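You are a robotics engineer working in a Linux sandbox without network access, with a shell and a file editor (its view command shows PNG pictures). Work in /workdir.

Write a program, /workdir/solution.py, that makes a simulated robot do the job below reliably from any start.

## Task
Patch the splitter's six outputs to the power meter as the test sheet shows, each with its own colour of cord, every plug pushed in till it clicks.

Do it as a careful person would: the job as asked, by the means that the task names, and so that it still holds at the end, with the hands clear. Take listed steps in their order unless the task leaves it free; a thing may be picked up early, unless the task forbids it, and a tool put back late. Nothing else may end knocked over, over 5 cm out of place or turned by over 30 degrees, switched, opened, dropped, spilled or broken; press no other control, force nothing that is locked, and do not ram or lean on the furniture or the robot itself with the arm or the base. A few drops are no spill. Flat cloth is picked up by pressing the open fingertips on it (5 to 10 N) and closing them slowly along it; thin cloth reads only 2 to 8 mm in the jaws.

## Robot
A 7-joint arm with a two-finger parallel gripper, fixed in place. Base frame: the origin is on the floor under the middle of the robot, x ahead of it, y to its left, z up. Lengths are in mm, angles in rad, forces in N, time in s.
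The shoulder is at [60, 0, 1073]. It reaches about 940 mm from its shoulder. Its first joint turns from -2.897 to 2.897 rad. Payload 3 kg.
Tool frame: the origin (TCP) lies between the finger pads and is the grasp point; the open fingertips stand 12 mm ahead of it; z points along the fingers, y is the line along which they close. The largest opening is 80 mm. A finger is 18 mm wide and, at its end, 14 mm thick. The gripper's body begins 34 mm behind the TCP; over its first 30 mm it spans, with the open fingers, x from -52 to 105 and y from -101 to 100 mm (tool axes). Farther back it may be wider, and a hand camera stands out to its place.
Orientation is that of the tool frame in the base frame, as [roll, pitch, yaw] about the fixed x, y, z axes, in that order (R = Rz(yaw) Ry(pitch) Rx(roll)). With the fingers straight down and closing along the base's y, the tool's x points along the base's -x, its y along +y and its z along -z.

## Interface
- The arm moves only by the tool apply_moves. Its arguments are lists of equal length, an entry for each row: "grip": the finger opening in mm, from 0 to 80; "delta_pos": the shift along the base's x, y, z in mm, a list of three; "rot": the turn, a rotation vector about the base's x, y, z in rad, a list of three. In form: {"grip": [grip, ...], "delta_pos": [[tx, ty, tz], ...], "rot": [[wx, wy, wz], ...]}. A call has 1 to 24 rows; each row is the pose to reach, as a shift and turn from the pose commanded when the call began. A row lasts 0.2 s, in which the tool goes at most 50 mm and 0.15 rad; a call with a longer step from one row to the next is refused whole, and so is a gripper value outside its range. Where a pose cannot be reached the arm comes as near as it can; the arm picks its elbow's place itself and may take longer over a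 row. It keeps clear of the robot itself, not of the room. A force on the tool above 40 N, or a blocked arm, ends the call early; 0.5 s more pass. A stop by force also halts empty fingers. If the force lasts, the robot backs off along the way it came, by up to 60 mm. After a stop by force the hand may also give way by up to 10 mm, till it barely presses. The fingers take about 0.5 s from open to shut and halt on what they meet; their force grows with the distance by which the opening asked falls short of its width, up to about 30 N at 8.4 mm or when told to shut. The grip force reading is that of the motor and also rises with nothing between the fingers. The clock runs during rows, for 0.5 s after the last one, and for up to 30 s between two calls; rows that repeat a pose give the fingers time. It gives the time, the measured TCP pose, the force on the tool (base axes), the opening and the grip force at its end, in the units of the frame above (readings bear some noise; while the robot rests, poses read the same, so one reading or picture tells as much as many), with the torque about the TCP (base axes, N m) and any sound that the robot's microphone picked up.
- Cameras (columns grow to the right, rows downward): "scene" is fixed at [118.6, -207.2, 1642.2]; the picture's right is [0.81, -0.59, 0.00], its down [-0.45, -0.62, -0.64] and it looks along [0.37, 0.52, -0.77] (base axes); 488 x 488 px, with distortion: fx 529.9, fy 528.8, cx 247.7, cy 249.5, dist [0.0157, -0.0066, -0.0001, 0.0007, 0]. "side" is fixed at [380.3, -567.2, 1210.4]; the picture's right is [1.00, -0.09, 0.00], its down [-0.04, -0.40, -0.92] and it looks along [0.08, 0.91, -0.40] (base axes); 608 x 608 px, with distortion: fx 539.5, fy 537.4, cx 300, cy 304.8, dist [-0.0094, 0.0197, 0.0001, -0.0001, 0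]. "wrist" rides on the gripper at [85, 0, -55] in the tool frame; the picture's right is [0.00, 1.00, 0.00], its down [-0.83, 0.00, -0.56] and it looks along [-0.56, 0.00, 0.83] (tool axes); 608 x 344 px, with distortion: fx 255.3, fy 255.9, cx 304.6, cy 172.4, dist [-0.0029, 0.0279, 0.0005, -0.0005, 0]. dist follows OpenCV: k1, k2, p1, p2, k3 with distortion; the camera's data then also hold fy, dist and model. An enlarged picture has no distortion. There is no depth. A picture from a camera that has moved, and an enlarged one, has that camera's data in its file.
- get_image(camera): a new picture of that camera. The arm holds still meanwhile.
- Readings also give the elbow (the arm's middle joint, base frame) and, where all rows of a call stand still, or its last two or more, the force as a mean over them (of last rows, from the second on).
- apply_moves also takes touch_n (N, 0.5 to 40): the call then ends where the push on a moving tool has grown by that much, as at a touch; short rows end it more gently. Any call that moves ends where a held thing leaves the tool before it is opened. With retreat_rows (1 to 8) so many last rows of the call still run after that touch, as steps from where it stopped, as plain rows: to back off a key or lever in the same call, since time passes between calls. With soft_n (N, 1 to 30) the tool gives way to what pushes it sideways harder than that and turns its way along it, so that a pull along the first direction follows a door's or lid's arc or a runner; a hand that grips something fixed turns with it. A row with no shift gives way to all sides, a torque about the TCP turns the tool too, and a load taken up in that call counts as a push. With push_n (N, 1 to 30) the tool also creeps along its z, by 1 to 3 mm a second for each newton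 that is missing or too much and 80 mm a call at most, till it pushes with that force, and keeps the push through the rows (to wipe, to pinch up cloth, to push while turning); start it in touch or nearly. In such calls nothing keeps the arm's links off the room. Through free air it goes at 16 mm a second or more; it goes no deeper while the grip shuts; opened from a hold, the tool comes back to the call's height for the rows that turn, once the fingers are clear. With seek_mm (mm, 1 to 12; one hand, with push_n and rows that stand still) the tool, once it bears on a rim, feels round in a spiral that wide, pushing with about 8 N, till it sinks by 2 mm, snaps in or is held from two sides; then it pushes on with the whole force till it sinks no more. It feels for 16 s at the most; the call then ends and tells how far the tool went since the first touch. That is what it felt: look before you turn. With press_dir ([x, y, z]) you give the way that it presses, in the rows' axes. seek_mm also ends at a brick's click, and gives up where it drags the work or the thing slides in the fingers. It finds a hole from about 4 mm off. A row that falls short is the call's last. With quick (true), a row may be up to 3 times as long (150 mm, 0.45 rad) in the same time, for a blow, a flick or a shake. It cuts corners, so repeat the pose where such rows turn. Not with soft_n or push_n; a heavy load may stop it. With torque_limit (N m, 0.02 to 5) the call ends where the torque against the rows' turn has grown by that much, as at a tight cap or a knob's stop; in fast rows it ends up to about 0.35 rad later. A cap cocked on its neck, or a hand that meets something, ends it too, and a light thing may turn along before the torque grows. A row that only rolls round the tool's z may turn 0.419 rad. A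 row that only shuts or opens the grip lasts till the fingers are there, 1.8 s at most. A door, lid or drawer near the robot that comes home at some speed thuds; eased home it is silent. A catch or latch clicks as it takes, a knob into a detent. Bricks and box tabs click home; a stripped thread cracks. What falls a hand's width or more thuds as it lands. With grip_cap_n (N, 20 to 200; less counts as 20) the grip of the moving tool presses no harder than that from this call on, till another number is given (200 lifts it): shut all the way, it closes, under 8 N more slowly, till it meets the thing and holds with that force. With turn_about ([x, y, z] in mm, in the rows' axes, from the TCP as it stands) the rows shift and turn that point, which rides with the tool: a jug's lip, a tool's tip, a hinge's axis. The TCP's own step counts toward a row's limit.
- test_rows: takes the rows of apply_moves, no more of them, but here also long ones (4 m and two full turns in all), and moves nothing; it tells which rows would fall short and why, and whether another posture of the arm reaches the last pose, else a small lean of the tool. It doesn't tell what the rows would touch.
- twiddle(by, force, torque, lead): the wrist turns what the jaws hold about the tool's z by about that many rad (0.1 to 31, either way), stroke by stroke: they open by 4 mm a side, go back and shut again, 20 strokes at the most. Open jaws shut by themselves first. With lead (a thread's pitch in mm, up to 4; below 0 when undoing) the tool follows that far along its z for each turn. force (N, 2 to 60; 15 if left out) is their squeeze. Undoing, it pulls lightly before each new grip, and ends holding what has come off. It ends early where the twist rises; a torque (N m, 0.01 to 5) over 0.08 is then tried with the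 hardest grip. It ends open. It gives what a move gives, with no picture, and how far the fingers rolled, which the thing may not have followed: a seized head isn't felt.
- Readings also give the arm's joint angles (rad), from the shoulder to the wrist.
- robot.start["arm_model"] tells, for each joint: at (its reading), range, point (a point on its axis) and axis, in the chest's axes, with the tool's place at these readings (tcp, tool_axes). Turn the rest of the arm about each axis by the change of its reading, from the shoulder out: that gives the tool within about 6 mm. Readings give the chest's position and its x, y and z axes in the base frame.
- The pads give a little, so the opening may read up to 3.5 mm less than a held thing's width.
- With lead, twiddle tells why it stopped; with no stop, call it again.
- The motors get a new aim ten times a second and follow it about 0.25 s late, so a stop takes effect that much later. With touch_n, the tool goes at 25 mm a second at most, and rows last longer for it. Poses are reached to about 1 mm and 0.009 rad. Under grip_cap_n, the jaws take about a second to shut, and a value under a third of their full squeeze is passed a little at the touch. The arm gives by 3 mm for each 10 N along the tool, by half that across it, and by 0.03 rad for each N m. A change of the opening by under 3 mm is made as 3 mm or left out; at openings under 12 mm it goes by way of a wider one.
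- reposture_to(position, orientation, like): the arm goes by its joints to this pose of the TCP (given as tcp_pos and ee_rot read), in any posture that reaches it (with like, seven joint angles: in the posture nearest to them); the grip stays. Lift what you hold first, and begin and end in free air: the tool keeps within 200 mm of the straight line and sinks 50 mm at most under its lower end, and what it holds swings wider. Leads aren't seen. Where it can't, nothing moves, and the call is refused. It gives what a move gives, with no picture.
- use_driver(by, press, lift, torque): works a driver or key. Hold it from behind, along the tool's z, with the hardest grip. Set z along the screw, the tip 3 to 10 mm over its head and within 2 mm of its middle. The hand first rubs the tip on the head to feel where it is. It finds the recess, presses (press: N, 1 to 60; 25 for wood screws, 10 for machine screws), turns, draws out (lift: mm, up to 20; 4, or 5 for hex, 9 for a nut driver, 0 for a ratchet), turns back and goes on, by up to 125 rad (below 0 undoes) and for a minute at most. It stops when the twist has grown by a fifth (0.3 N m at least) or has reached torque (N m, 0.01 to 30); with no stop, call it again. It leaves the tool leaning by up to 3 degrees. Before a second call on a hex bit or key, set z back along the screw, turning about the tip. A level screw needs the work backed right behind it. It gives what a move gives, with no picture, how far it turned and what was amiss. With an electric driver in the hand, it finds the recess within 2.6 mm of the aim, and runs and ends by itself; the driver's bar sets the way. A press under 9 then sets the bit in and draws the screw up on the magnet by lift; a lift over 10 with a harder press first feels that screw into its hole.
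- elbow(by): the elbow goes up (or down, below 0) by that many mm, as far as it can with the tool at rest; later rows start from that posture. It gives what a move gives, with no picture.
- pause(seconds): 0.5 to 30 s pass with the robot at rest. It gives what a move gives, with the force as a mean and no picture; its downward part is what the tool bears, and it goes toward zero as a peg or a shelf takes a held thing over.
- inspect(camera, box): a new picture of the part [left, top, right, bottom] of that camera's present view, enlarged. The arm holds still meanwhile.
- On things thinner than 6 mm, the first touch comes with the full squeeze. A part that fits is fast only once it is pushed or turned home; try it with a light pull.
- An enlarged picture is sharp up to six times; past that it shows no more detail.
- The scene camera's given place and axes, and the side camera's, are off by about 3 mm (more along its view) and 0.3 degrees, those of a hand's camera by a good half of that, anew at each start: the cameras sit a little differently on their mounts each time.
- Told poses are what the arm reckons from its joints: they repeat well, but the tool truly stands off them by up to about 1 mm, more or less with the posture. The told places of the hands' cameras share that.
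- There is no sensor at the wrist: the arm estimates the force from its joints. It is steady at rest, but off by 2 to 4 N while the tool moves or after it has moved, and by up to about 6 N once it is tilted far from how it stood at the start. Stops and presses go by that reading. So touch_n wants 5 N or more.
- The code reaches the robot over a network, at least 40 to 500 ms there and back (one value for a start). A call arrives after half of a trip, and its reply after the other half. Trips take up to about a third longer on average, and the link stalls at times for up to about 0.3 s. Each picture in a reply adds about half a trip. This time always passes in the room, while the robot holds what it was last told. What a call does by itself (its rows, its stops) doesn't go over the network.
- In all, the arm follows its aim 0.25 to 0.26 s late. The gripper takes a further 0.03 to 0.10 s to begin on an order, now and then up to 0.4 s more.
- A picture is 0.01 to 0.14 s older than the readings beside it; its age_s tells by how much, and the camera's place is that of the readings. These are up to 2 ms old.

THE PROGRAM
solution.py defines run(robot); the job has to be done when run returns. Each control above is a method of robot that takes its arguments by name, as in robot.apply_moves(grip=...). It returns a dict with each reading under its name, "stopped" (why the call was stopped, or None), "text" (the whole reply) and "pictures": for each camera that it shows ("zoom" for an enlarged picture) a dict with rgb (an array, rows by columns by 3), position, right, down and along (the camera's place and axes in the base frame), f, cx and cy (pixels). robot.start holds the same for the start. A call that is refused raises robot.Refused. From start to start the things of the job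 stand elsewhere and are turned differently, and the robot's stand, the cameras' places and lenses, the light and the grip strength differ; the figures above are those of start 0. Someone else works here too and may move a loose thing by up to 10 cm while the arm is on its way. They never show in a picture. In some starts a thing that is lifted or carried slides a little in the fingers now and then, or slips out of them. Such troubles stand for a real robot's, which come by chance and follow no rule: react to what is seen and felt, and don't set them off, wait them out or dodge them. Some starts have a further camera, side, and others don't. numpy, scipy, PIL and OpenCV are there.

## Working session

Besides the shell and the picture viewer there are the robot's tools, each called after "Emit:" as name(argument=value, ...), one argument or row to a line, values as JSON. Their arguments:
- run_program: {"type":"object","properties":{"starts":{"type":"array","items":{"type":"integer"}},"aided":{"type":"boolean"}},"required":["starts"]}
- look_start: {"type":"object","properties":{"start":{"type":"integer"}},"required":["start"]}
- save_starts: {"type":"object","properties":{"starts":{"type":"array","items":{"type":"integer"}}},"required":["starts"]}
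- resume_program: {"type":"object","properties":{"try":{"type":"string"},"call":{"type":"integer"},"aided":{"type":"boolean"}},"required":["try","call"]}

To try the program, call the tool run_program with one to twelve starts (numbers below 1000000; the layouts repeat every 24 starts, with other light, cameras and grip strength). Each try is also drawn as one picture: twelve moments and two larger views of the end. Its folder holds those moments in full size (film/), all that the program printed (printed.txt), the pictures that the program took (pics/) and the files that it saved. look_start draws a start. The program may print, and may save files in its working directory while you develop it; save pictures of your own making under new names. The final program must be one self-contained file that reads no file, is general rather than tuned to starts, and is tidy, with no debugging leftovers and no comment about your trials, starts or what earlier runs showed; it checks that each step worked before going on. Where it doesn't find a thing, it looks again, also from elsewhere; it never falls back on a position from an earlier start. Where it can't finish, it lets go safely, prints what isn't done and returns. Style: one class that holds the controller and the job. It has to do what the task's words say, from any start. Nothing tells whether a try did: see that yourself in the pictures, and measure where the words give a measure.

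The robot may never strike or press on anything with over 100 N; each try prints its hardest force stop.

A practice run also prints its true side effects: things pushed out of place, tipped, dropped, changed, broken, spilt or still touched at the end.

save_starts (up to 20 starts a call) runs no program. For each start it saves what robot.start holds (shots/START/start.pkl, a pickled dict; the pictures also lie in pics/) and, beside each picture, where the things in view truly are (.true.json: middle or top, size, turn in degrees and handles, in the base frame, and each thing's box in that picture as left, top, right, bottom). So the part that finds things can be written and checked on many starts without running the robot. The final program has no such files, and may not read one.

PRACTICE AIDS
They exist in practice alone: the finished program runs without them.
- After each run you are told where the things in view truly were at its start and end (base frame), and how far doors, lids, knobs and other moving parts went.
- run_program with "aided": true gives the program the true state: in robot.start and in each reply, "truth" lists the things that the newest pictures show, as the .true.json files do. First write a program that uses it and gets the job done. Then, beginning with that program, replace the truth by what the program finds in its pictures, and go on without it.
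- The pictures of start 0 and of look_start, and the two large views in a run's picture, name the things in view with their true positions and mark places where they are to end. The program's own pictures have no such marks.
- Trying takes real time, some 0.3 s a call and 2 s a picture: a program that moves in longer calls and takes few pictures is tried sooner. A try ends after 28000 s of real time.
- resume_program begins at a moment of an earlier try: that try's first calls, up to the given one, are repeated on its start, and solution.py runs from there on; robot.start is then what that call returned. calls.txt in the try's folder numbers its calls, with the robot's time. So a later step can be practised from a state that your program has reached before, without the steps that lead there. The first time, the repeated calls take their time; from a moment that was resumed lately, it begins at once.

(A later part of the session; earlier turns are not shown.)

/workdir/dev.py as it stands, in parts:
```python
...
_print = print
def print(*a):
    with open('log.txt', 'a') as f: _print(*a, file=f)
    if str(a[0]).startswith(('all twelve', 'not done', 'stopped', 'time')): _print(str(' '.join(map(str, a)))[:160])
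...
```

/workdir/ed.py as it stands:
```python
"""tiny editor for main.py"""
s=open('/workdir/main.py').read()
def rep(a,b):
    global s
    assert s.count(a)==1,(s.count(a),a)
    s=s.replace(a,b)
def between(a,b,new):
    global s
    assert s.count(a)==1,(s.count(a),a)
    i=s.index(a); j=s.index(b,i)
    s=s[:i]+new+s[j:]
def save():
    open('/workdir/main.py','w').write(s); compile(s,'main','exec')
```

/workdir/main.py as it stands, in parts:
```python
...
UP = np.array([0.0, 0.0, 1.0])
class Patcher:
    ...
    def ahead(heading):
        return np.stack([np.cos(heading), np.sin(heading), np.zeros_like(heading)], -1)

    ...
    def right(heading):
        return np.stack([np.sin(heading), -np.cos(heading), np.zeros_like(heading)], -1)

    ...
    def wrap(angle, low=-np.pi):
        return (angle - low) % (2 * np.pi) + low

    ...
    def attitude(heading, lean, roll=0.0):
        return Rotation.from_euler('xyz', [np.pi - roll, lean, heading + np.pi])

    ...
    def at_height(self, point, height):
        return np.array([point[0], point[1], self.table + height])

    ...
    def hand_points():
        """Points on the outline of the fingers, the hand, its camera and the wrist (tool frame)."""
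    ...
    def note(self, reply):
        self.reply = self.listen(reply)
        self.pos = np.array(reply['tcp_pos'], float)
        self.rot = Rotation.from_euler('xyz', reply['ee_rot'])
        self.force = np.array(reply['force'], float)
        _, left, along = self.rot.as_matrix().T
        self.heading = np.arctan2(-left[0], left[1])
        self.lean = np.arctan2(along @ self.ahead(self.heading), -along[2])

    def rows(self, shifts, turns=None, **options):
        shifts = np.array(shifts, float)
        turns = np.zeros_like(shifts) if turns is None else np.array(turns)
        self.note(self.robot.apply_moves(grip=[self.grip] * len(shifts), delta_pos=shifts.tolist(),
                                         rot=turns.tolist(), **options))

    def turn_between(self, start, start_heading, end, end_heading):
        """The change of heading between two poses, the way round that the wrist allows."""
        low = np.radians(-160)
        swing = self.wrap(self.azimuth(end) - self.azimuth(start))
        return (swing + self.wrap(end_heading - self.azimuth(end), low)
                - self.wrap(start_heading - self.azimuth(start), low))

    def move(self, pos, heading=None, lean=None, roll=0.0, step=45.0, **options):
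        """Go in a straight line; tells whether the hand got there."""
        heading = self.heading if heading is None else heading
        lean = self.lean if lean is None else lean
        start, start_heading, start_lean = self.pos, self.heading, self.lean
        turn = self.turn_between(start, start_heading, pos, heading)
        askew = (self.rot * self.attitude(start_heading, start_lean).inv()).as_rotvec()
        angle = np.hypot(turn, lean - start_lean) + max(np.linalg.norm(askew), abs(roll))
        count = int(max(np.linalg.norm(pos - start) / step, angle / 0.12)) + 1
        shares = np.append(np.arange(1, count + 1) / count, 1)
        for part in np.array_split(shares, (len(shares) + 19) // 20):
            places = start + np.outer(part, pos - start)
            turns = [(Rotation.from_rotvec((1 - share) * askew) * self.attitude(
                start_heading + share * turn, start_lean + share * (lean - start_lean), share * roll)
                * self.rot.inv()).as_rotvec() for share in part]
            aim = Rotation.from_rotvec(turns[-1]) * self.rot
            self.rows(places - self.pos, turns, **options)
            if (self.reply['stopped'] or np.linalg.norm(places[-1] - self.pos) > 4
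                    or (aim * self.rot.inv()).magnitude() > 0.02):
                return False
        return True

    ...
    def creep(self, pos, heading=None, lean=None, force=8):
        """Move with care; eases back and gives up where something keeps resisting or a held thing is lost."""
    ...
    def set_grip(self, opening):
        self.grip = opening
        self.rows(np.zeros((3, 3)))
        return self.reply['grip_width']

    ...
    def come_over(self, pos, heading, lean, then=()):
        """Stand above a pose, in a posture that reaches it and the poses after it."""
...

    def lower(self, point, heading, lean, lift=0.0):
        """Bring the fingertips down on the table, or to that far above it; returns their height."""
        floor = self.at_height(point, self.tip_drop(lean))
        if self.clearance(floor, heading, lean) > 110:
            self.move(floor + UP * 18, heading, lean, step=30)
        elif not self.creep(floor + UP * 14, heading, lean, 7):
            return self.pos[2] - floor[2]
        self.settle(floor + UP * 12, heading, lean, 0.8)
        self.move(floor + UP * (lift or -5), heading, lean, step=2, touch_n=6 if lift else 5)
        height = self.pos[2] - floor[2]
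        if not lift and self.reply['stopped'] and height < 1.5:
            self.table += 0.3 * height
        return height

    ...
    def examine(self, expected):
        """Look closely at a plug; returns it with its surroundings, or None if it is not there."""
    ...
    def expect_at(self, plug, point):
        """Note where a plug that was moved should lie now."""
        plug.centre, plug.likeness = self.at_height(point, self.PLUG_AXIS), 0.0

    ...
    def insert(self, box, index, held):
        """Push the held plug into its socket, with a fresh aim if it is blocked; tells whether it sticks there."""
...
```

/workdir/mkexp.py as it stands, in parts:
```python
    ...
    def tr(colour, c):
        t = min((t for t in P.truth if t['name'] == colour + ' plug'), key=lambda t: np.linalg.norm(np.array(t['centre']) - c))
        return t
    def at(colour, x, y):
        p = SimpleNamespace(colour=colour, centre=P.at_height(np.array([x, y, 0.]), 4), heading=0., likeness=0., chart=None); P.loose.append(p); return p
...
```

Emit:
run_program(
  starts=[0,3,5,7,8,10,12,13,15,16,17,18],
  aided=true,
)

```text
start 0: the program ran to its end; ended at 887 s after 512 calls; force stops 0; side effects: none; picture: runs/059_start0/film.png
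truly, at the start (base frame, mm): blue patch cord middle [435.0, 427.0, 742.0]; blue plug middle [436.0, 725.0, 744.0], turned 0.0 degrees; blue plug middle [437.0, 129.0, 744.0], turned -180.0 degrees; orange patch cord middle [374.0, 309.0, 742.0]; orange plug middle [352.0, 603.0, 744.0], turned 2.0 degrees; orange plug middle [388.0, 18.0, 744.0], turned -173.0 degrees; green patch cord middle [562.0, 391.0, 742.0]; green plug middle [592.0, 688.0, 744.0], turned -6.0 degrees; green plug middle [533.0, 94.0, 744.0], turned 174.0 degrees; brown patch cord middle [445.0, 264.0, 743.0]; brown plug middle [331.0, 525.0, 746.0], turned 45.0 degrees; brown plug middle [477.0, -28.0, 744.0], turned -176.0 degrees; red patch cord middle [586.0, 235.0, 742.0]; red plug middle [592.0, 533.0, 744.0], turned -1.0 degrees; red plug middle [581.0, -63.0, 744.0], turned 179.0 degrees; yellow patch cord middle [346.0, 433.0, 742.0]
truly, at the end (base frame, mm): blue patch cord middle [482.0, 453.0, 754.0]; blue plug middle [629.0, 626.0, 782.0], turned -92.0 degrees; blue plug middle [590.0, 267.0, 782.0], turned -103.0 degrees; orange patch cord middle [479.0, 448.0, 756.0]; orange plug middle [628.0, 589.0, 782.0], turned -93.0 degrees; orange plug middle [607.0, 341.0, 782.0], turned -102.0 degrees; green patch cord middle [522.0, 365.0, 753.0]; green plug middle [627.0, 551.0, 782.0], turned -93.0 degrees; green plug middle [574.0, 193.0, 782.0], turned -102.0 degrees; brown patch cord middle [495.0, 346.0, 757.0]; brown plug middle [625.0, 512.0, 782.0], turned -92.0 degrees; brown plug middle [598.0, 304.0, 782.0], turned -102.0 degrees; red patch cord middle [479.0, 336.0, 755.0]; red plug middle [622.0, 475.0, 782.0], turned -93.0 degrees; red plug middle [565.0, 156.0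, 782.0], turned -103.0 degrees; yellow patch cord middle [465.0, 390.0, 757.0]
all twelve plugs are seated
time 886

start 3: the program ran to its end; ended at 731 s after 418 calls; force stops 0; side effects: none; picture: runs/059_start3/film.png
truly, at the start (base frame, mm): blue patch cord middle [513.0, 310.0, 742.0]; blue plug middle [568.0, 603.0, 744.0], turned -11.0 degrees; blue plug middle [458.0, 17.0, 745.0], turned 169.0 degrees; orange patch cord middle [405.0, 152.0, 742.0]; orange plug middle [398.0, 450.0, 744.0], turned 1.0 degrees; orange plug middle [413.0, -146.0, 744.0], turned -179.0 degrees; green patch cord middle [580.0, 354.0, 742.0]; green plug middle [625.0, 649.0, 744.0], turned -9.0 degrees; green plug middle [535.0, 59.0, 744.0], turned 171.0 degrees; brown patch cord middle [441.0, 240.0, 742.0]; brown plug middle [443.0, 539.0, 744.0], turned 0.0 degrees; brown plug middle [439.0, -58.0, 744.0], turned 180.0 degrees; red patch cord middle [474.0, 204.0, 742.0]; red plug middle [479.0, 502.0, 744.0], turned -1.0 degrees; red plug middle [470.0, -94.0, 744.0], turned 179.0 degrees; yellow patch cord middle [323.0, 204.0, 742.0]
truly, at the end (base frame, mm): blue patch cord middle [480.0, 339.0, 754.0]; blue plug middle [600.0, 531.0, 782.0], turned -91.0 degrees; blue plug middle [606.0, 154.0, 782.0], turned -90.0 degrees; orange patch cord middle [476.0, 323.0, 754.0]; orange plug middle [599.0, 493.0, 782.0], turned -91.0 degrees; orange plug middle [606.0, 230.0, 782.0], turned -89.0 degrees; green patch cord middle [482.0, 275.0, 754.0]; green plug middle [599.0, 455.0, 782.0], turned -91.0 degrees; green plug middle [606.0, 78.0, 782.0], turned -90.0 degrees; brown patch cord middle [455.0, 301.0, 755.0]; brown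 plug middle [598.0, 417.0, 782.0], turned -91.0 degrees; brown plug middle [606.0, 192.0, 782.0], turned -90.0 degrees; red patch cord middle [471.0, 221.0, 756.0]; red plug middle [597.0, 379.0, 782.0], turned -91.0 degrees; red plug middle [607.0, 40.0, 782.0], turned -90.0 degrees; yellow patch cord middle [453.0, 232.0, 755.0]
all twelve plugs are seated
time 731

start 5: the program ran to its end; ended at 1029 s after 494 calls; force stops 0; side effects: none; picture: runs/059_start5/film.png
truly, at the start (base frame, mm): blue patch cord middle [559.0, 362.0, 742.0]; blue plug middle [592.0, 655.0, 744.0], turned 3.0 degrees; blue plug middle [581.0, 71.0, 744.0], turned -160.0 degrees; orange patch cord middle [384.0, 214.0, 742.0]; orange plug middle [361.0, 512.0, 744.0], turned 4.0 degrees; orange plug middle [407.0, -83.0, 744.0], turned -176.0 degrees; green patch cord middle [588.0, 337.0, 742.0]; green plug middle [551.0, 628.0, 744.0], turned 8.0 degrees; green plug middle [601.0, 42.0, 744.0], turned -177.0 degrees; brown patch cord middle [462.0, 305.0, 742.0]; brown plug middle [461.0, 603.0, 744.0], turned 0.0 degrees; brown plug middle [464.0, 7.0, 744.0], turned -180.0 degrees; red patch cord middle [497.0, 227.0, 742.0]; red plug middle [488.0, 524.0, 744.0], turned 2.0 degrees; red plug middle [511.0, -70.0, 744.0], turned -179.0 degrees; yellow patch cord middle [413.0, 297.0, 742.0]
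truly, at the end (base frame, mm): blue patch cord middle [527.0, 326.0, 760.0]; blue plug middle [594.0, 523.0, 782.0], turned -82.0 degrees; blue plug middle [639.0, 148.0, 782.0], turned -87.0 degrees; orange patch cord middle [496.0, 294.0, 755.0]; orange plug middle [599.0, 485.0, 782.0], turned -81.0 degrees; orange plug middle [634.0, 224.0, 783.0], turned -87.0 degrees; green patch cord middle [532.0, 276.0, 753.0]; green plug middle [606.0, 447.0, 782.0], turned -81.0 degrees; green plug middle [641.0, 72.0, 782.0], turned -88.0 degrees; brown patch cord middle [491.0, 280.0, 755.0]; brown plug middle [611.0, 410.0, 783.0], turned -81.0 degrees; brown plug middle [637.0, 186.0, 782.0], turned -87.0 degrees; red patch cord middle [499.0, 190.0, 754.0]; red plug middle [616.0, 372.0, 782.0], turned -82.0 degrees; red plug middle [644.0, 34.0, 782.0], turned -87.0 degrees; yellow patch cord middle [491.0, 251.0, 758.0]
all twelve plugs are seated
time 1029

start 7: the program ran to its end; ended at 1549 s after 777 calls; force stops 1, the hardest at 40 N; side effects: none; picture: runs/059_start7/film.png
truly, at the start (base frame, mm): blue patch cord middle [650.0, 341.0, 742.0]; blue plug middle [655.0, 638.0, 744.0], turned 0.0 degrees; blue plug middle [651.0, 44.0, 744.0], turned 175.0 degrees; orange patch cord middle [454.0, 66.0, 742.0]; orange plug middle [450.0, 364.0, 744.0], turned 1.0 degrees; orange plug middle [458.0, -232.0, 744.0], turned -179.0 degrees; green patch cord middle [659.0, 268.0, 742.0]; green plug middle [694.0, 563.0, 744.0], turned -7.0 degrees; green plug middle [623.0, -28.0, 744.0], turned 173.0 degrees; brown patch cord middle [547.0, 140.0, 742.0]; brown plug middle [534.0, 437.0, 744.0], turned 2.0 degrees; brown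 plug middle [560.0, -156.0, 744.0], turned -180.0 degrees; red patch cord middle [574.0, 214.0, 742.0]; red plug middle [575.0, 504.0, 744.0], turned -9.0 degrees; red plug middle [580.0, -80.0, 744.0], turned -179.0 degrees; yellow patch cord middle [581.0, 220.0, 742.0]
truly, at the end (base frame, mm): blue patch cord middle [566.0, 284.0, 752.0]; blue plug middle [687.0, 461.0, 782.0], turned -91.0 degrees; blue plug middle [675.0, 98.0, 782.0], turned -93.0 degrees; orange patch cord middle [563.0, 246.0, 756.0]; orange plug middle [687.0, 423.0, 782.0], turned -91.0 degrees; orange plug middle [677.0, 174.0, 782.0], turned -92.0 degrees; green patch cord middle [556.0, 212.0, 751.0]; green plug middle [686.0, 386.0, 782.0], turned -91.0 degrees; green plug middle [670.0, 22.0, 781.0], turned -94.0 degrees; brown patch cord middle [492.0, 173.0, 750.0]; brown plug middle [685.0, 348.0, 782.0], turned -91.0 degrees; brown plug middle [438.0, -38.0, 747.0], turned -106.0 degrees; red patch cord middle [549.0, 122.0, 754.0]; red plug middle [684.0, 309.0, 782.0], turned -90.0 degrees; red plug middle [667.0, -17.0, 781.0], turned -91.0 degrees; yellow patch cord middle [537.0, 192.0, 752.0]
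not done: the brown plug at channel B
time 1549

start 8: the program ran to its end; ended at 679 s after 368 calls; force stops 1, the hardest at 40 N; side effects: none; picture: runs/059_start8/film.png
truly, at the start (base frame, mm): blue patch cord middle [550.0, 370.0, 742.0]; blue plug middle [587.0, 666.0, 744.0], turned -7.0 degrees; blue plug middle [513.0, 74.0, 744.0], turned 173.0 degrees; orange patch cord middle [417.0, 191.0, 742.0]; orange plug middle [386.0, 485.0, 744.0], turned 5.0 degrees; orange plug middle [442.0, -103.0, 744.0], turned -174.0 degrees; green patch cord middle [593.0, 330.0, 742.0]; green plug middle [618.0, 627.0, 744.0], turned -5.0 degrees; green plug middle [568.0, 33.0, 744.0], turned 175.0 degrees; brown patch cord middle [471.0, 240.0, 743.0]; brown plug middle [475.0, 526.0, 744.0], turned -17.0 degrees; brown plug middle [484.0, -51.0, 744.0], turned -179.0 degrees; red patch cord middle [475.0, 152.0, 742.0]; red plug middle [485.0, 447.0, 744.0], turned -4.0 degrees; red plug middle [471.0, -143.0, 744.0], turned 179.0 degrees; yellow patch cord middle [424.0, 316.0, 742.0]
truly, at the end (base frame, mm): blue patch cord middle [484.0, 340.0, 754.0]; blue plug middle [608.0, 513.0, 782.0], turned -83.0 degrees; blue plug middle [622.0, 161.0, 782.0], turned -95.0 degrees; orange patch cord middle [488.0, 315.0, 757.0]; orange plug middle [614.0, 475.0, 782.0], turned -84.0 degrees; orange plug middle [629.0, 237.0, 782.0], turned -94.0 degrees; green patch cord middle [494.0, 288.0, 753.0]; green plug middle [617.0, 438.0, 782.0], turned -84.0 degrees; green plug middle [616.0, 86.0, 782.0], turned -95.0 degrees; brown patch cord middle [493.0, 287.0, 756.0]; brown plug middle [620.0, 400.0, 782.0], turned -84.0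 degrees; brown plug middle [626.0, 199.0, 782.0], turned -94.0 degrees; red patch cord middle [492.0, 194.0, 755.0]; red plug middle [624.0, 362.0, 782.0], turned -84.0 degrees; red plug middle [613.0, 47.0, 782.0], turned -94.0 degrees; yellow patch cord middle [480.0, 259.0, 757.0]
all twelve plugs are seated
time 679

start 10: the program ran to its end; ended at 790 s after 419 calls; force stops 0; side effects: none; picture: runs/059_start10/film.png
truly, at the start (base frame, mm): blue patch cord middle [481.0, 466.0, 742.0]; blue plug middle [498.0, 758.0, 744.0], turned -1.0 degrees; blue plug middle [455.0, 178.0, 744.0], turned -173.0 degrees; orange patch cord middle [437.0, 241.0, 742.0]; orange plug middle [399.0, 537.0, 744.0], turned 7.0 degrees; orange plug middle [475.0, -55.0, 744.0], turned -173.0 degrees; green patch cord middle [558.0, 307.0, 742.0]; green plug middle [569.0, 605.0, 744.0], turned -2.0 degrees; green plug middle [547.0, 9.0, 744.0], turned 178.0 degrees; brown patch cord middle [539.0, 415.0, 742.0]; brown plug middle [534.0, 714.0, 744.0], turned 2.0 degrees; brown plug middle [541.0, 117.0, 744.0], turned -176.0 degrees; red patch cord middle [487.0, 345.0, 743.0]; red plug middle [491.0, 642.0, 745.0], turned 1.0 degrees; red plug middle [479.0, 49.0, 744.0], turned -174.0 degrees; yellow patch cord middle [358.0, 352.0, 742.0]
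truly, at the end (base frame, mm): blue patch cord middle [480.0, 449.0, 755.0]; blue plug middle [601.0, 626.0, 782.0], turned -92.0 degrees; blue plug middle [605.0, 250.0, 782.0], turned -90.0 degrees; orange patch cord middle [471.0, 413.0, 756.0]; orange plug middle [599.0, 588.0, 782.0], turned -91.0 degrees; orange plug middle [603.0, 325.0, 782.0], turned -89.0 degrees; green patch cord middle [494.0, 337.0, 753.0]; green plug middle [597.0, 550.0, 782.0], turned -92.0 degrees; green plug middle [606.0, 173.0, 782.0], turned -89.0 degrees; brown patch cord middle [482.0, 414.0, 755.0]; brown plug middle [598.0, 512.0, 782.0], turned -93.0 degrees; brown plug middle [605.0, 287.0, 782.0], turned -88.0 degrees; red patch cord middle [485.0, 328.0, 756.0]; red plug middle [595.0, 474.0, 782.0], turned -92.0 degrees; red plug middle [607.0, 135.0, 782.0], turned -89.0 degrees; yellow patch cord middle [454.0, 331.0, 755.0]
all twelve plugs are seated
time 790

start 12: the program ran to its end; ended at 903 s after 472 calls; force stops 1, the hardest at 40 N; side effects: none; picture: runs/059_start12/film.png
truly, at the start (base frame, mm): blue patch cord middle [254.0, 563.0, 742.0]; blue plug middle [56.0, 785.0, 744.0], turned 42.0 degrees; blue plug middle [453.0, 340.0, 744.0], turned -138.0 degrees; orange patch cord middle [294.0, 322.0, 742.0]; orange plug middle [58.0, 503.0, 744.0], turned 53.0 degrees; orange plug middle [534.0, 149.0, 744.0], turned -129.0 degrees; green patch cord middle [314.0, 637.0, 742.0]; green plug middle [89.0, 832.0, 744.0], turned 49.0 degrees; green plug middle [536.0, 438.0, 744.0], turned -131.0 degrees; brown patch cord middle [339.0, 350.0, 742.0]; brown plug middle [147.0, 574.0, 744.0], turned 39.0 degrees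; brown plug middle [513.0, 112.0, 744.0], turned -140.0 degrees; red patch cord middle [424.0, 410.0, 742.0]; red plug middle [243.0, 645.0, 744.0], turned 47.0 degrees; red plug middle [588.0, 161.0, 744.0], turned -147.0 degrees; yellow patch cord middle [228.0, 429.0, 742.0]
truly, at the end (base frame, mm): blue patch cord middle [259.0, 537.0, 754.0]; blue plug middle [207.0, 745.0, 782.0], turned -40.0 degrees; blue plug middle [484.0, 498.0, 781.0], turned -45.0 degrees; orange patch cord middle [240.0, 526.0, 756.0]; orange plug middle [237.0, 722.0, 782.0], turned -40.0 degrees; orange plug middle [431.0, 552.0, 782.0], turned -45.0 degrees; green patch cord middle [318.0, 477.0, 753.0]; green plug middle [266.0, 697.0, 782.0], turned -39.0 degrees; green plug middle [538.0, 444.0, 782.0], turned -45.0 degrees; brown patch cord middle [294.0, 479.0, 756.0]; brown plug middle [295.0, 673.0, 782.0], turned -40.0 degrees; brown plug middle [458.0, 525.0, 782.0], turned -45.0 degrees; red patch cord middle [387.0, 496.0, 764.0]; red plug middle [324.0, 648.0, 782.0], turned -40.0 degrees; red plug middle [566.0, 418.0, 782.0], turned -45.0 degrees; yellow patch cord middle [315.0, 461.0, 756.0]
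all twelve plugs are seated
time 903

start 13: the program ran to its end; ended at 739 s after 396 calls; force stops 0; side effects: none; picture: runs/059_start13/film.png
truly, at the start (base frame, mm): blue patch cord middle [458.0, 377.0, 742.0]; blue plug middle [458.0, 676.0, 744.0], turned 0.0 degrees; blue plug middle [455.0, 79.0, 744.0], turned 177.0 degrees; orange patch cord middle [334.0, 263.0, 742.0]; orange plug middle [342.0, 561.0, 744.0], turned -2.0 degrees; orange plug middle [326.0, -36.0, 744.0], turned 178.0 degrees; green patch cord middle [556.0, 354.0, 742.0]; green plug middle [536.0, 651.0, 744.0], turned 4.0 degrees; green plug middle [577.0, 56.0, 744.0], turned -176.0 degrees; brown patch cord middle [419.0, 262.0, 742.0]; brown plug middle [430.0, 560.0, 744.0], turned -2.0 degrees; brown plug middle [408.0, -36.0, 744.0], turned 178.0 degrees; red patch cord middle [501.0, 281.0, 742.0]; red plug middle [554.0, 574.0, 744.0], turned -10.0 degrees; red plug middle [448.0, -12.0, 744.0], turned 168.0 degrees; yellow patch cord middle [393.0, 427.0, 742.0]
truly, at the end (base frame, mm): blue patch cord middle [459.0, 393.0, 754.0]; blue plug middle [568.0, 596.0, 782.0], turned -87.0 degrees; blue plug middle [594.0, 239.0, 782.0], turned -88.0 degrees; orange patch cord middle [441.0, 401.0, 756.0]; orange plug middle [569.0, 558.0, 782.0], turned -87.0 degrees; orange plug middle [592.0, 315.0, 782.0], turned -88.0 degrees; green patch cord middle [476.0, 330.0, 757.0]; green plug middle [570.0, 521.0, 782.0], turned -88.0 degrees; green plug middle [598.0, 163.0, 782.0], turned -88.0 degrees; brown patch cord middle [467.0, 313.0, 757.0]; brown plug middle [573.0, 482.0, 782.0], turned -87.0 degrees; brown plug middle [593.0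, 277.0, 782.0], turned -88.0 degrees; red patch cord middle [461.0, 287.0, 751.0]; red plug middle [574.0, 444.0, 782.0], turned -87.0 degrees; red plug middle [597.0, 125.0, 782.0], turned -88.0 degrees; yellow patch cord middle [459.0, 359.0, 757.0]
all twelve plugs are seated
time 738

start 15: the program ran to its end; ended at 795 s after 436 calls; force stops 0; side effects: none; picture: runs/059_start15/film.png
truly, at the start (base frame, mm): blue patch cord middle [559.0, 235.0, 742.0]; blue plug middle [565.0, 533.0, 744.0], turned -1.0 degrees; blue plug middle [553.0, -64.0, 744.0], turned 179.0 degrees; orange patch cord middle [476.0, 179.0, 742.0]; orange plug middle [462.0, 476.0, 744.0], turned 2.0 degrees; orange plug middle [492.0, -118.0, 744.0], turned -177.0 degrees; green patch cord middle [653.0, 219.0, 742.0]; green plug middle [637.0, 517.0, 744.0], turned 3.0 degrees; green plug middle [668.0, -79.0, 744.0], turned -177.0 degrees; brown patch cord middle [625.0, 357.0, 742.0]; brown plug middle [631.0, 656.0, 744.0], turned -1.0 degrees; brown plug middle [619.0, 59.0, 744.0], turned 179.0 degrees; red patch cord middle [596.0, 140.0, 742.0]; red plug middle [613.0, 438.0, 744.0], turned -3.0 degrees; red plug middle [578.0, -158.0, 744.0], turned 177.0 degrees; yellow patch cord middle [465.0, 338.0, 742.0]
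truly, at the end (base frame, mm): blue patch cord middle [561.0, 283.0, 755.0]; blue plug middle [658.0, 498.0, 782.0], turned -77.0 degrees; blue plug middle [708.0, 136.0, 782.0], turned -89.0 degrees; orange patch cord middle [553.0, 286.0, 756.0]; orange plug middle [667.0, 461.0, 782.0], turned -78.0 degrees; orange plug middle [705.0, 212.0, 782.0], turned -88.0 degrees; green patch cord middle [576.0, 230.0, 753.0]; green plug middle [675.0, 424.0, 782.0], turned -78.0 degrees; green plug middle [710.0, 60.0, 782.0], turned -88.0 degrees; brown patch cord middle [551.0, 298.0, 753.0]; brown plug middle [683.0, 387.0, 782.0], turned -79.0 degrees; brown plug middle [707.0, 174.0, 782.0], turned -89.0 degrees; red patch cord middle [571.0, 183.0, 754.0]; red plug middle [690.0, 350.0, 782.0], turned -78.0 degrees; red plug middle [710.0, 22.0, 781.0], turned -88.0 degrees; yellow patch cord middle [565.0, 241.0, 757.0]
all twelve plugs are seated
time 795

start 16: the program ran to its end; ended at 846 s after 464 calls; force stops 0; side effects: none; picture: runs/059_start16/film.png
truly, at the start (base frame, mm): blue patch cord middle [626.0, 378.0, 742.0]; blue plug middle [420.0, 593.0, 744.0], turned 34.0 degrees; blue plug middle [847.0, 178.0, 744.0], turned -132.0 degrees; orange patch cord middle [471.0, 378.0, 742.0]; orange plug middle [267.0, 596.0, 744.0], turned 43.0 degrees; orange plug middle [675.0, 161.0, 744.0], turned -137.0 degrees; green patch cord middle [529.0, 493.0, 742.0]; green plug middle [325.0, 711.0, 744.0], turned 43.0 degrees; green plug middle [729.0, 273.0, 746.0], turned -140.0 degrees; brown patch cord middle [549.0, 259.0, 742.0]; brown plug middle [346.0, 477.0, 744.0], turned 43.0 degrees; brown plug middle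 [752.0, 40.0, 744.0], turned -137.0 degrees; red patch cord middle [564.0, 395.0, 742.0]; red plug middle [369.0, 621.0, 744.0], turned 39.0 degrees; red plug middle [761.0, 172.0, 744.0], turned -139.0 degrees; yellow patch cord middle [455.0, 207.0, 742.0]
truly, at the end (base frame, mm): blue patch cord middle [503.0, 372.0, 752.0]; blue plug middle [430.0, 592.0, 781.0], turned -36.0 degrees; blue plug middle [711.0, 351.0, 782.0], turned -49.0 degrees; orange patch cord middle [470.0, 377.0, 756.0]; orange plug middle [461.0, 569.0, 782.0], turned -36.0 degrees; orange plug middle [661.0, 408.0, 782.0], turned -48.0 degrees; green patch cord middle [531.0, 345.0, 754.0]; green plug middle [491.0, 547.0, 782.0], turned -37.0 degrees; green plug middle [761.0, 293.0, 782.0], turned -49.0 degrees; brown patch cord middle [532.0, 325.0, 757.0]; brown plug middle [522.0, 524.0, 782.0], turned -37.0 degrees; brown plug middle [687.0, 380.0, 782.0], turned -48.0 degrees; red patch cord middle [559.0, 311.0, 755.0]; red plug middle [552.0, 502.0, 782.0], turned -37.0 degrees; red plug middle [785.0, 264.0, 782.0], turned -49.0 degrees; yellow patch cord middle [554.0, 295.0, 757.0]
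all twelve plugs are seated
time 846

start 17: the program ran to its end; ended at 713 s after 387 calls; force stops 0; side effects: none; picture: runs/059_start17/film.png
truly, at the start (base frame, mm): blue patch cord middle [612.0, 170.0, 742.0]; blue plug middle [606.0, 469.0, 744.0], turned 1.0 degrees; blue plug middle [617.0, -128.0, 744.0], turned -179.0 degrees; orange patch cord middle [510.0, 47.0, 742.0]; orange plug middle [510.0, 345.0, 744.0], turned 0.0 degrees; orange plug middle [510.0, -251.0, 744.0], turned 180.0 degrees; green patch cord middle [696.0, 219.0, 742.0]; green plug middle [704.0, 517.0, 744.0], turned -1.0 degrees; green plug middle [688.0, -79.0, 744.0], turned 179.0 degrees; brown patch cord middle [583.0, 72.0, 742.0]; brown plug middle [589.0, 370.0, 744.0], turned -1.0 degrees; brown plug middle [578.0, -227.0, 744.0], turned 179.0 degrees; red patch cord middle [667.0, 89.0, 742.0]; red plug middle [648.0, 386.0, 744.0], turned 4.0 degrees; red plug middle [686.0, -209.0, 744.0], turned -176.0 degrees; yellow patch cord middle [472.0, 109.0, 742.0]
truly, at the end (base frame, mm): blue patch cord middle [610.0, 223.0, 755.0]; blue plug middle [753.0, 409.0, 782.0], turned -95.0 degrees; blue plug middle [717.0, 40.0, 782.0], turned -97.0 degrees; orange patch cord middle [610.0, 211.0, 756.0]; orange plug middle [749.0, 371.0, 782.0], turned -95.0 degrees; orange plug middle [727.0, 115.0, 782.0], turned -97.0 degrees; green patch cord middle [604.0, 163.0, 754.0]; green plug middle [745.0, 334.0, 782.0], turned -95.0 degrees; green plug middle [708.0, -36.0, 782.0], turned -97.0 degrees; brown patch cord middle [601.0, 145.0, 757.0]; brown plug middle [741.0, 296.0, 782.0], turned -95.0 degrees; brown plug middle [722.0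, 77.0, 782.0], turned -96.0 degrees; red patch cord middle [592.0, 95.0, 753.0]; red plug middle [739.0, 258.0, 782.0], turned -95.0 degrees; red plug middle [704.0, -73.0, 782.0], turned -97.0 degrees; yellow patch cord middle [576.0, 127.0, 756.0]
all twelve plugs are seated
time 712

start 18: the program ran to its end; ended at 1871 s after 992 calls; force stops 2, the hardest at 40 N; side effects: none; picture: runs/059_start18/film.png
truly, at the start (base frame, mm): blue patch cord middle [515.0, 183.0, 743.0]; blue plug middle [456.0, 425.0, 748.0], turned 69.0 degrees; blue plug middle [491.0, -109.0, 744.0], turned 171.0 degrees; orange patch cord middle [306.0, 309.0, 742.0]; orange plug middle [307.0, 606.0, 744.0], turned 0.0 degrees; orange plug middle [306.0, 12.0, 744.0], turned 180.0 degrees; green patch cord middle [536.0, 312.0, 742.0]; green plug middle [574.0, 603.0, 744.0], turned -9.0 degrees; green plug middle [474.0, 25.0, 744.0], turned 171.0 degrees; brown patch cord middle [481.0, 337.0, 742.0]; brown plug middle [525.0, 629.0, 744.0], turned -9.0 degrees; brown plug middle [485.0, 42.0, 744.0], turned -179.0 degrees; red patch cord middle [431.0, 167.0, 742.0]; red plug middle [458.0, 464.0, 744.0], turned -5.0 degrees; red plug middle [406.0, -130.0, 744.0], turned 175.0 degrees; yellow patch cord middle [324.0, 231.0, 742.0]
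truly, at the end (base frame, mm): blue patch cord middle [447.0, 318.0, 767.0]; blue plug middle [543.0, 515.0, 782.0], turned 87.0 degrees; blue plug middle [534.0, 151.0, 783.0], turned 82.0 degrees; orange patch cord middle [403.0, 341.0, 755.0]; orange plug middle [540.0, 478.0, 782.0], turned -95.0 degrees; orange plug middle [544.0, 226.0, 782.0], turned -98.0 degrees; green patch cord middle [428.0, 253.0, 760.0]; green plug middle [536.0, 440.0, 781.0], turned -94.0 degrees; green plug middle [524.0, 76.0, 782.0], turned -98.0 degrees; brown patch cord middle [406.0, 338.0, 752.0]; brown plug middle [533.0, 403.0, 781.0], turned -96.0 degrees; brown plug middle [540.0, 189.0, 781.0], turned -99.0 degrees; red patch cord middle [416.0, 228.0, 755.0]; red plug middle [530.0, 365.0, 782.0], turned -96.0 degrees; red plug middle [520.0, 38.0, 782.0], turned -98.0 degrees; yellow patch cord middle [426.0, 266.0, 760.0]
all twelve plugs are seated
time 1871
```

```bash
cd /workdir; W=190 ./L 059 7; for s in 7 8 12 18; do grep -B2 "passed its limit" runs/059_start$s/log.txt | cut -c1-150; done
```

```text
60 blu1 (651,45,-95) .99 t0|rake d 155 c60 stroke 209|h0.2|T -1 [740, 748]|
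87 gre1 (580,36,-46) .98 t0 D|pdeep 0.4 7.5 |insert 0 -0.3 z -0.4|insert 0 -0.1 z -0|seek -2.8|OK|
187 yel0 (600,485,60) .97 t0 D|phigh 3.5 7.5 |OK|
244 gre0 (666,507,53) .98 t0|rake d 55 c15 stroke 92|h-0.4|
269 red1 (569,-49,-65) .99 t0|rake d 55 c15 stroke 45|h0.5|
291 red1 (553,-53,-46) .99 t1|sweep d 0 c25 stroke 59|h2.2|
314 red1 (553,-53,-50) .99 t2|R40 c33 -51 -48 cord|h0.1|w0|
343 blu1 (560,109,-24) .95 t1 D|phigh 3.4 7.8 |OK|
389 ora0 (448,362,76) .95 t0 D|pdeep 0.2 7.8 |OK|
439 gre0 (593,510,63) .98 t1 D|sweep d 0 c25 stroke 49|h-0.4|
461 bro0 (518,435,58) .94 t0 D|phigh 3.5 7.5 |OK|
511 red0 (557,488,56) .97 t0|R40 c33 57 57 cord|h-0.1|w0|
540 red1 (541,-26,-35) .98 t3 D|pdeep 0.3 7.8 |OK|
592 gre0 (593,510,63) .99 t2 D|pdeep -0.4 7.8 |OK|
640 red0 (519,499,87) .99 t1 D|pdeep -0.2 7.5 |OK|T 13 [739, 773]|
690 blu0 (670,489,120) .95 t0|drag h-0.6|T 4 [739, 760]|
710 blu0 (589,498,141) .97 t1|rake d 20 c29 stroke 72|h-0.1|
732 blu0 (526,489,162) .98 t2 D|pdeep 0 7.8 |insert 0 -0.4 z -0.7|rm -1.4 9.5 moved 23.8|check 0 [(inf, 'blue', 0)]|the blue plug at output 1 was pressed home|
803 yel1 (490,-53,-64) .93 t0 D|pdeep 0.6 8.1 |OK|no brown [519 -98 743] 0.95|S0|T -175 [739, 767]|
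869 bro1 (611,49,-174) .96 t0|drag h9.9|T 179 [740, 748]|
889 bro1 (551,54,-175) .89 t1 X|rake d 45 c69 stroke 60|h2.6|T -177 [740, 748]|
914 bro1 (516,19,-163) .88 t2|R-3 c70 17 sk-180 88 body|h4.5|w7.5|T 179 [740, 752]|
945 bro1 (546,-70,-117) .97 t3 D|pdeep 0.1 10.4 |T 180 [740, 752]|
972 bro1 (546,-70,-118) .97 t4 D|pdeep 0.1 10.4 |T 180 [740, 752]|
997 bro1 (546,-70,-118) .97 t5 D|R55 c40 -24 -17 cord|h0.3|w1.4|T 179 [740, 752]|
1024 bro1 (541,-66,-120) .98 t6 D|pdeep 0.1 10.1 |T 179 [740, 752]|
1050 bro1 (541,-66,-121) .97 t7 D|pdeep -0.1 10.1 |
1075 ora1 (453,-64,-86) .95 t0 D|pdeep 0.5 7.8 |OK|T 178 [740, 752]|
1129 bro1 (540,-65,-123) .96 t8 D|R55 c79 -7 sk20 -32 cord|h-0|w2|T 179 [740, 752]|
1156 bro1 (541,-60,-120) .97 t9 D|pdeep -0.2 10.1 |T 179 [740, 752]|
1180 bro1 (541,-59,-121) .97 t10 D|R-3 c81 -121 -92 body|h3.4|w9.9|T 174 [737, 755]|
1211 bro1 (493,-29,-107) .95 t11 D|pdeep 0 10.1 |T 176 [738, 755]|
1235 bro1 (493,-29,-107) .97 t12 D|R60 c104 -11 -32 cord|h1|w0.9|T 2 [739, 758]|
1285 bro1 (477,22,24) .95 t13 D X|R40 c128 37 sk20 13 cord|h1.2|w0.9|
1310 bro1 (433,-8,16) .97 t14 D|R-3 c103 16 13 body|h3.6|w10.4|T 4 [739, 756]|
1334 bro1 (433,-50,12) .97 t15 D|pdeep 1.1 10.4 |T 5 [739, 756]|
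1352 bro1 (433,-51,12) .97 t16 D|pdeep 0.6 10.4 |T 6 [739, 756]|
1370 bro1 (433,-52,12) .97 t17 D|pdeep 0.5 10.4 |T 5 [739, 756]|
1387 bro1 (433,-53,11) .97 t18 D|R-3 c149 11 13 body|h3.6|w10.4|T 5 [739, 756]|
1411 bro1 (436,-89,-3) .96 t19 D|R40 c185 -64 sk-40 lean 8 -32 cord|h0.4|w0|
1435 bro1 (444,-56,-15) .96 t20 D|pdeep -1.2 10.4 |
1454 bro1 (443,-58,-15) .96 t21 D|R-3 c173 -15 -17 body|h3.5|w10.4|
1488 bro1 (441,-28,2) .96 t22 D|R60 c206 -74 lean 8 -77 cord|@ 1500 passed its limit at 40 N (the [1, 2, 0]|h-0.4|w1.2|
1516 bro1 (452,4,-11) .96 t23 D|R40 c223 2 sk20 -17 cord|h0.2|w1.2|rm -2.1 9.1 moved 25.4|rm -3.4 11.3 moved 4.1|not done: the brown plug at channel B|time 1549
1488 handle brown 1 [440.9 -27.5] 2 0.96 tries 22 direct True crossed False cord 400 {'cord': 206, 'body': 219, 'pick': 224}
  relay d 60.0 cost 206 at [389. -13.] -74 skew 0 lean 8 to [428.  71.] -77 cord
      @ 1500 None stopped in row 9: the force on the tool passed its limit at 40 N (the  [1.0, 2.0, 0.0]
proud 40.4 (np.float64(114.0), np.float64(33.0))
      @ 52 None stopped in row 13: the force on the tool changed by as much as was ask [-2.0, -1.0, -0.0]
      @ 55 None stopped in row 11: the force on the tool passed its limit at 40 N (the [-0.0, -0.0, -0.0]
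the yellow plug at output 6 clicked in
852 handle brown 1 [455.7 178.5] -56 0.98 tries 0 direct True crossed False cord 400 {'pick': 0, 'cord': 33, 'body': 40}
      @ 863 None stopped in row 9: the force on the tool passed its limit at 40 N (the  [-0.0, 2.0, -1.0]
477 handle green 1 [363.2  40.3] -86 0.98 tries 1 direct True crossed True cord 400 {'cord': 83, 'sweep': 25, 'pick': 105, 'body': 160}
  sweep d 0.0 cost 25 at [386.   8.] stroke 66
      @ 490 None stopped in row 9: the force on the tool passed its limit at 40 N (the  [-2.0, -1.0, 2.0]
--
  relay d 125.0 cost 110 at [299. 136.] -55 skew 20 lean 8 to [313. 248.] -55 cord
  relay d 40.0 cost 117 at [304.  53.] 134 skew -140 lean 27 to [391.  64.] 147 cord
      @ 1117 None stopped in row 8: the force on the tool passed its limit at 40 N (the  [-3.0, -4.0, 2.0]
```

```bash
cd /workdir; W=190 ./L 059 18
```

```text
94 blu0 (456,425,158) .98 t0 X|sweep d 0 c56 stroke 72|h1.3|
114 blu0 (460,426,160) .99 t1|R-3 c70 340 sk-180 102 body|h4.6|w7.9|
142 red0 (514,448,66) .98 t0|rake d 25 c27 stroke 101|h0.7|no brown [485 44 743] 0.91|S1|
210 gre1 (474,25,-99) .98 t0|rake d 100 c38 stroke 151|h0.5|
237 gre0 (568,580,73) .97 t0|rake d 180 c65 stroke 220|h0.5|
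263 bro0 (462,559,33) .98 t0 D|pdeep 0.1 7.9 |insert 0 -0.1 z -0.1|OK|S1|
355 blu1 (474,-40,-54) .98 t0|rake d 55 c15 stroke 77|h0.1|
381 blu0 (283,362,-54) .98 t2 D X|phigh 3.6 7.9 |insert 0 -0.1 z 0.1|OK|
440 gre0 (449,516,10) .99 t1 D|pdeep -0.1 7.9 |OK|
477 gre1 (363,40,-86) .98 t1 D X|sweep d 0 c25 stroke 66|@ 490 passed its limit at 40 N (the [-2, -1, 2]|h0.1|
500 bro1 (388,101,-112) .97 t0|R-3 c70 68 sk-180 102 body|h3.8|w7.9|
530 bro1 (435,227,-97) .99 t1|R40 c38 -73 sk20 -78 cord|h-0|w1.1|
559 bro1 (440,265,-83) .98 t2 D|pdeep -0.2 8.2 |OK|
607 red0 (303,470,85) .98 t1 D|phigh 3.4 7.8 |OK|
662 gre1 (366,43,-94) .99 t2 D|phigh 3.7 7.9 |OK|T 113 [740, 749]|
704 blu1 (425,-1,-80) .98 t1 D|pdeep 0.2 7.2 |T 117 [740, 749]|
725 blu1 (424,-1,-79) .98 t2 D|R130 c-97 -80 lean 8 -79 roll|h-0.1|w1.9|T -95 [739, 781]|
762 blu1 (425,-19,-66) .98 t3 D|R40 c38 -92 sk-20 -64 cord|h0.2|w0|@ 792 thud None [-3, 0, 2]|T -25 [739, 763]|
792 blu1 (456,26,6) .99 t4 D|R125 c-58 -56 lean 8 -49 roll|h-0|w1.6|
827 blu1 (459,17,32) .98 t5 D|R135 c-30 -66 lean 8 -49 roll|h0.1|w2|@ 849 pop None [-2, -2, 1]|twist None 1.26|rm 0.9 19.4 moved 0.9|rm -6.8 23.9 moved 1.2|S0|T 178 [740, 750]|
880 blu0 (496,448,86) .93 t3|rake d 130 c45 stroke 92|h-0|S0|T -180 [739, 761]|
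904 blu1 (434,320,-86) .98 t6 X|rake d 45 c51 stroke 45|h-0.1|T 180 [739, 758]|
923 blu1 (417,322,-45) .99 t7 D X|R40 c67 -27 -33 cord|h0|w2|T 176 [737, 754]|
952 blu0 (416,438,81) .92 t4|R85 c70 4 sk-40 4 cord|h0.2|w2.3|T 177 [740, 749]|
973 blu0 (424,410,76) .93 t5|drag h8|T 178 [740, 748]|
993 blu0 (410,412,78) .92 t6|drag h7.9|T 179 [739, 750]|
1013 blu0 (384,415,85) .9 t7 D|pdeep -0 8.2 |OK|
1057 ora1 (305,13,-90) .98 t0|R40 c38 -106 sk-20 -33 cord|R95 c52 -85 -85 cord|R95 c62 -85 lean 8 -85 cord|R125 c110 -55 sk20 lean 8 -55 cord|R40 c117 134 sk-140 147 cord|@ 1117 passed its l
1136 ora1 (394,23,-87) .95 t1 D X|phigh 3.9 10.6 |
1157 ora1 (394,23,-87) .95 t2 D|phigh 3.7 10.6 |
1179 ora1 (394,23,-88) .94 t3 D X|R-3 c100 -88 -18 body|h3.5|w10.6|T 0 [739, 754]|
1209 ora1 (433,43,-29) .98 t4 D|pdeep -0.2 8.2 |insert 0 -0.4 z 0.2|insert 0 -0.1 z -0.2|@ 1279 it sank and bears again, or is held from two sides; [-3, -2, 2]|seek -4|insert 0 -1.8 z 0.4|rm
1327 yel0 (274,520,90) .97 t0 D|phigh 4 7.8 |OK|
1370 red1 (398,-47,-92) .99 t0 D|sweep d 0 c25 stroke 87|h0|
1394 yel1 (376,10,-115) .98 t0 D|phigh 4 7.8 |insert 0 -0.1 z -0.3|OK|
1450 red1 (399,-46,-94) .98 t1 D|pdeep 0.1 7.9 |OK|
1493 ora0 (304,586,87) .96 t0 D|pdeep -0.3 7.8 |OK|T -180 [739, 752]|
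1540 blu1 (442,297,-106) .95 t8 X|R-3 c70 74 sk-180 lean 8 117 body|h4.3|w7.9|T -180 [740, 751]|
1574 blu1 (395,405,-71) .9 t9 D X|phigh 4.7 8.2 |failed, arrived False None 8.2 [-1 -1.3 2.1]|T 179 [739, 754]|
1611 blu1 (432,308,-58) .92 t10|drag h8.4|T 179 [739, 757]|
1639 blu1 (414,318,-94) .99 t11|drag h8.3|T 179 [739, 754]|
1659 blu1 (402,322,-93) .99 t12|R-3 c102 87 sk-180 lean 8 117 body|h4.2|w8|T 179 [739, 755]|
1690 blu1 (308,298,-103) .98 t13|R-3 c161 77 sk-180 lean 8 117 body|h3.8|w8|T -179 [739, 755]|
1718 blu1 (284,313,-106) .98 t14|R40 c99 -153 sk-20 -63 cord|h-0.1|w1.4|T 177 [739, 758]|
1753 blu1 (324,357,66) .89 t15 D X|phigh 3.8 8.2 |insert 0 -0 z 0.6|insert 0 -0.9 z 0.7|@ 1829 it sank and bears again, or is held from two sides; [-2, -6, 4]|seek -1.9|insert 0 -1.3 z 2.5|r
```

```bash
cd /workdir; cat > /tmp/e.py <<'E'
from ed import *
rep("""        return Rotation.from_euler('xyz', [np.pi - roll, lean, heading + np.pi])""",
"""        return Rotation.from_euler('ZXY', [heading, roll, np.pi - lean])""")
between("        _, left, along = self.rot.as_matrix().T","    def rows(",'''        self.heading, self.roll, pitch = self.rot.as_euler('ZXY')
        self.lean = self.wrap(np.pi - pitch)

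''')
between("        start, start_heading, start_lean = self.pos","            aim = Rotation",'''        start, angles = self.pos, np.array([self.heading, self.lean, self.roll])
        change = np.array([self.turn_between(start, self.heading, pos, heading), lean - self.lean, roll - self.roll])
        angle = np.hypot(change[0], np.abs(change[1:]).sum()) + abs(change[0]) * abs(np.sin(self.roll))
        count = int(max(np.linalg.norm(pos - start) / step, angle / 0.12)) + 1
        shares = np.append(np.arange(1, count + 1) / count, 1)
        for part in np.array_split(shares, (len(shares) + 19) // 20):
            places = start + np.outer(part, pos - start)
            turns = [(self.attitude(*angles + share * change) * self.rot.inv()).as_rotvec() for share in part]
''')
rep("    def lower(self, point, heading, lean, lift=0.0):","    def lower(self, point, heading, lean, lift=0.0, roll=0.0):")
rep("""        self.move(floor + UP * (lift or -5), heading, lean, step=2, touch_n=6 if lift else 5)
        height = self.pos[2] - floor[2]
        if not lift and self.reply['stopped'] and height < 1.5:""",
"""        if roll:
            floor = floor + self.right(heading) * 10 * np.sin(roll) + UP * (self.grip / 2 + 14) * abs(np.sin(roll))
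            self.move(floor + UP * 8, heading, lean, roll)
        self.move(floor + UP * (lift or -5), heading, lean, roll, step=2, touch_n=6 if lift else 5)
        height = self.pos[2] - floor[2]
        if not (lift or roll) and self.reply['stopped'] and height < 1.5:""")
save()
E
python3 /tmp/e.py; python3 - <<'E'
import numpy as np
from scipy.spatial.transform import Rotation as R
import importlib.util,sys
sys.path.insert(0,'/workdir'); import main
P=main.Patcher
for h,l,r in ((0.3,0.47,0),(-2,-0.4,0.3),(2.5,0.7,-1.2)):
    a=R.from_rotvec(P.ahead(h)*r)*R.from_euler('xyz',[np.pi,l,h+np.pi]); b=P.attitude(h,l,r)
    e=b.as_euler('ZXY'); print((a*b.inv()).magnitude(), e[0], P.wrap(np.pi-e[2]), e[1])
H=P.hand_points()
for l in (0.14,0.47):
  print([ (d,round(-P.attitude(0,l,np.radians(d)).apply(H)[:,2].min())) for d in (12,24,35,40,45,50,55,60,75)])
E
cat > x1.txt <<'E'
plug = at('green', 430, -57); out = []
def grab(plug, roll):
    P.grip = 17.0; P.come_over(P.at_height(plug.centre, 15), plug.heading, P.STEEP)
    h = P.lower(plug.centre + P.ahead(plug.heading) * 3, plug.heading, P.STEEP, 0, roll); return f'h{h:.1f} w{P.set_grip(0.0)}'
for over, roll in ((0, -45), (0, -45), (0, -45), (75, 45), (75, 45), (75, 45), (75, 52), (75, 52), (0, 52), (0, 52), (0, 0)):
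    plug = P.examine(plug)
    if plug is None: out.append('lost'); break
    t = tr('green', plug.centre); out.append(f"{t['foot_top_z']} {np.degrees(P.wrap(plug.heading - np.radians(t['yaw'] + 90))):.0f}")
    out.append(grab(plug, -np.sign(roll) * 0.2) + f' -> {over},{roll}\n')
    goal = P.at_height(np.array([440., -130, 0]), 105); H = np.radians(-95)
    P.creep(P.pos + UP * 60); P.creep(goal, H)
    if over: P.move(goal, H, P.STEEP, np.radians(over))
    low = -P.attitude(H, P.STEEP, np.radians(roll)).apply(P.hull)[:, 2].min()
    P.move(P.at_height(goal, low + 8), H, P.STEEP, np.radians(roll))
    P.set_grip(30.0); P.move(P.pos + UP * 70, roll=P.roll); P.expect_at(plug, goal)
_print(' '.join(out))
E
python3 mkexp.py 050 2 $(awk '$1==655{print int($2)}' runs/050_start2/calls.txt) x1.txt
```

```text
3.216310186190061e-16 0.2999999999999998 0.46999999999999975 2.220446049250313e-16
2.322975454655083e-16 -1.9999999999999998 -0.3999999999999986 0.30000000000000027
3.4562814420436943e-16 2.5 0.7000000000000002 -1.2
[(12, 18), (24, 22), (35, 32), (40, 40), (45, 49), (50, 57), (55, 64), (60, 71), (75, 89)]
[(12, 19), (24, 23), (35, 37), (40, 46), (45, 54), (50, 61), (55, 68), (60, 75), (75, 91)]
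call 655
```

Emit:
resume_program(
  try="050_start2",
  call=655,
  aided=true,
)

```text
start 2: the program ran to its end; ended at 1674 s after 170 calls; force stops 0; side effects: none; picture: runs/060_start2/film.png
truly, at the start (base frame, mm): blue patch cord middle [622.0, 192.0, 742.0]; blue plug middle [666.0, 487.0, 744.0], turned -8.0 degrees; blue plug middle [579.0, -104.0, 744.0], turned 172.0 degrees; orange patch cord middle [442.0, 110.0, 742.0]; orange plug middle [443.0, 408.0, 744.0], turned 0.0 degrees; orange plug middle [442.0, -188.0, 744.0], turned 180.0 degrees; green patch cord middle [630.0, 170.0, 742.0]; green plug middle [619.0, 465.0, 744.0], turned 1.0 degrees; green plug middle [635.0, -126.0, 744.0], turned -178.0 degrees; brown patch cord middle [539.0, 182.0, 742.0]; brown plug middle [561.0, 479.0, 744.0], turned -4.0 degrees; brown plug middle [517.0, -115.0, 744.0], turned 176.0 degrees; red patch cord middle [696.0, 57.0, 742.0]; red plug middle [660.0, 353.0, 744.0], turned 6.0 degrees; red plug middle [735.0, -239.0, 744.0], turned -173.0 degrees; yellow patch cord middle [470.0, 72.0, 742.0]
truly, at the end (base frame, mm): blue patch cord middle [576.0, 136.0, 754.0]; blue plug middle [678.0, 343.0, 782.0], turned -84.0 degrees; blue plug middle [701.0, -49.0, 782.0], turned -88.0 degrees; orange patch cord middle [548.0, 148.0, 755.0]; orange plug middle [681.0, 305.0, 782.0], turned -84.0 degrees; orange plug middle [698.0, 26.0, 782.0], turned -87.0 degrees; green patch cord middle [518.0, 104.0, 749.0]; green plug middle [684.0, 268.0, 782.0], turned -86.0 degrees; green plug middle [432.0, -141.0, 745.0], turned -170.0 degrees; brown patch cord middle [557.0, 75.0, 755.0]; brown plug middle [687.0,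 230.0, 782.0], turned -84.0 degrees; brown plug middle [700.0, -11.0, 782.0], turned -87.0 degrees; red patch cord middle [571.0, 11.0, 753.0]; red plug middle [690.0, 192.0, 782.0], turned -85.0 degrees; red plug middle [706.0, -163.0, 782.0], turned -88.0 degrees; yellow patch cord middle [564.0, -6.0, 753.0]
[739.0, 750.0] -90 h0.1 w7.0 -> 0,-45
 [740.0, 752.0] -1 h0.0 w8.0 -> 0,-45
 [740.0, 750.0] 1 h-0.5 w7.8 -> 0,-45
 [740.0, 749.0] 0 h0.1 w7.8 -> 75,45
 [740.0, 750.0] 0 h0.0 w7.6 -> 75,45
 [740.0, 749.0] 0 h0.1 w7.8 -> 75,45
 [740.0, 750.0] 1 h-0.1 w7.6 -> 75,52
 [740.0, 749.0] 0 h-0.1 w7.8 -> 75,52
 [740.0, 750.0] 0 h0.0 w7.8 -> 0,52
 [740.0, 750.0] 1 h0.1 w7.8 -> 0,52
 [740.0, 750.0] 0 h0.3 w8.0 -> 0,0
```

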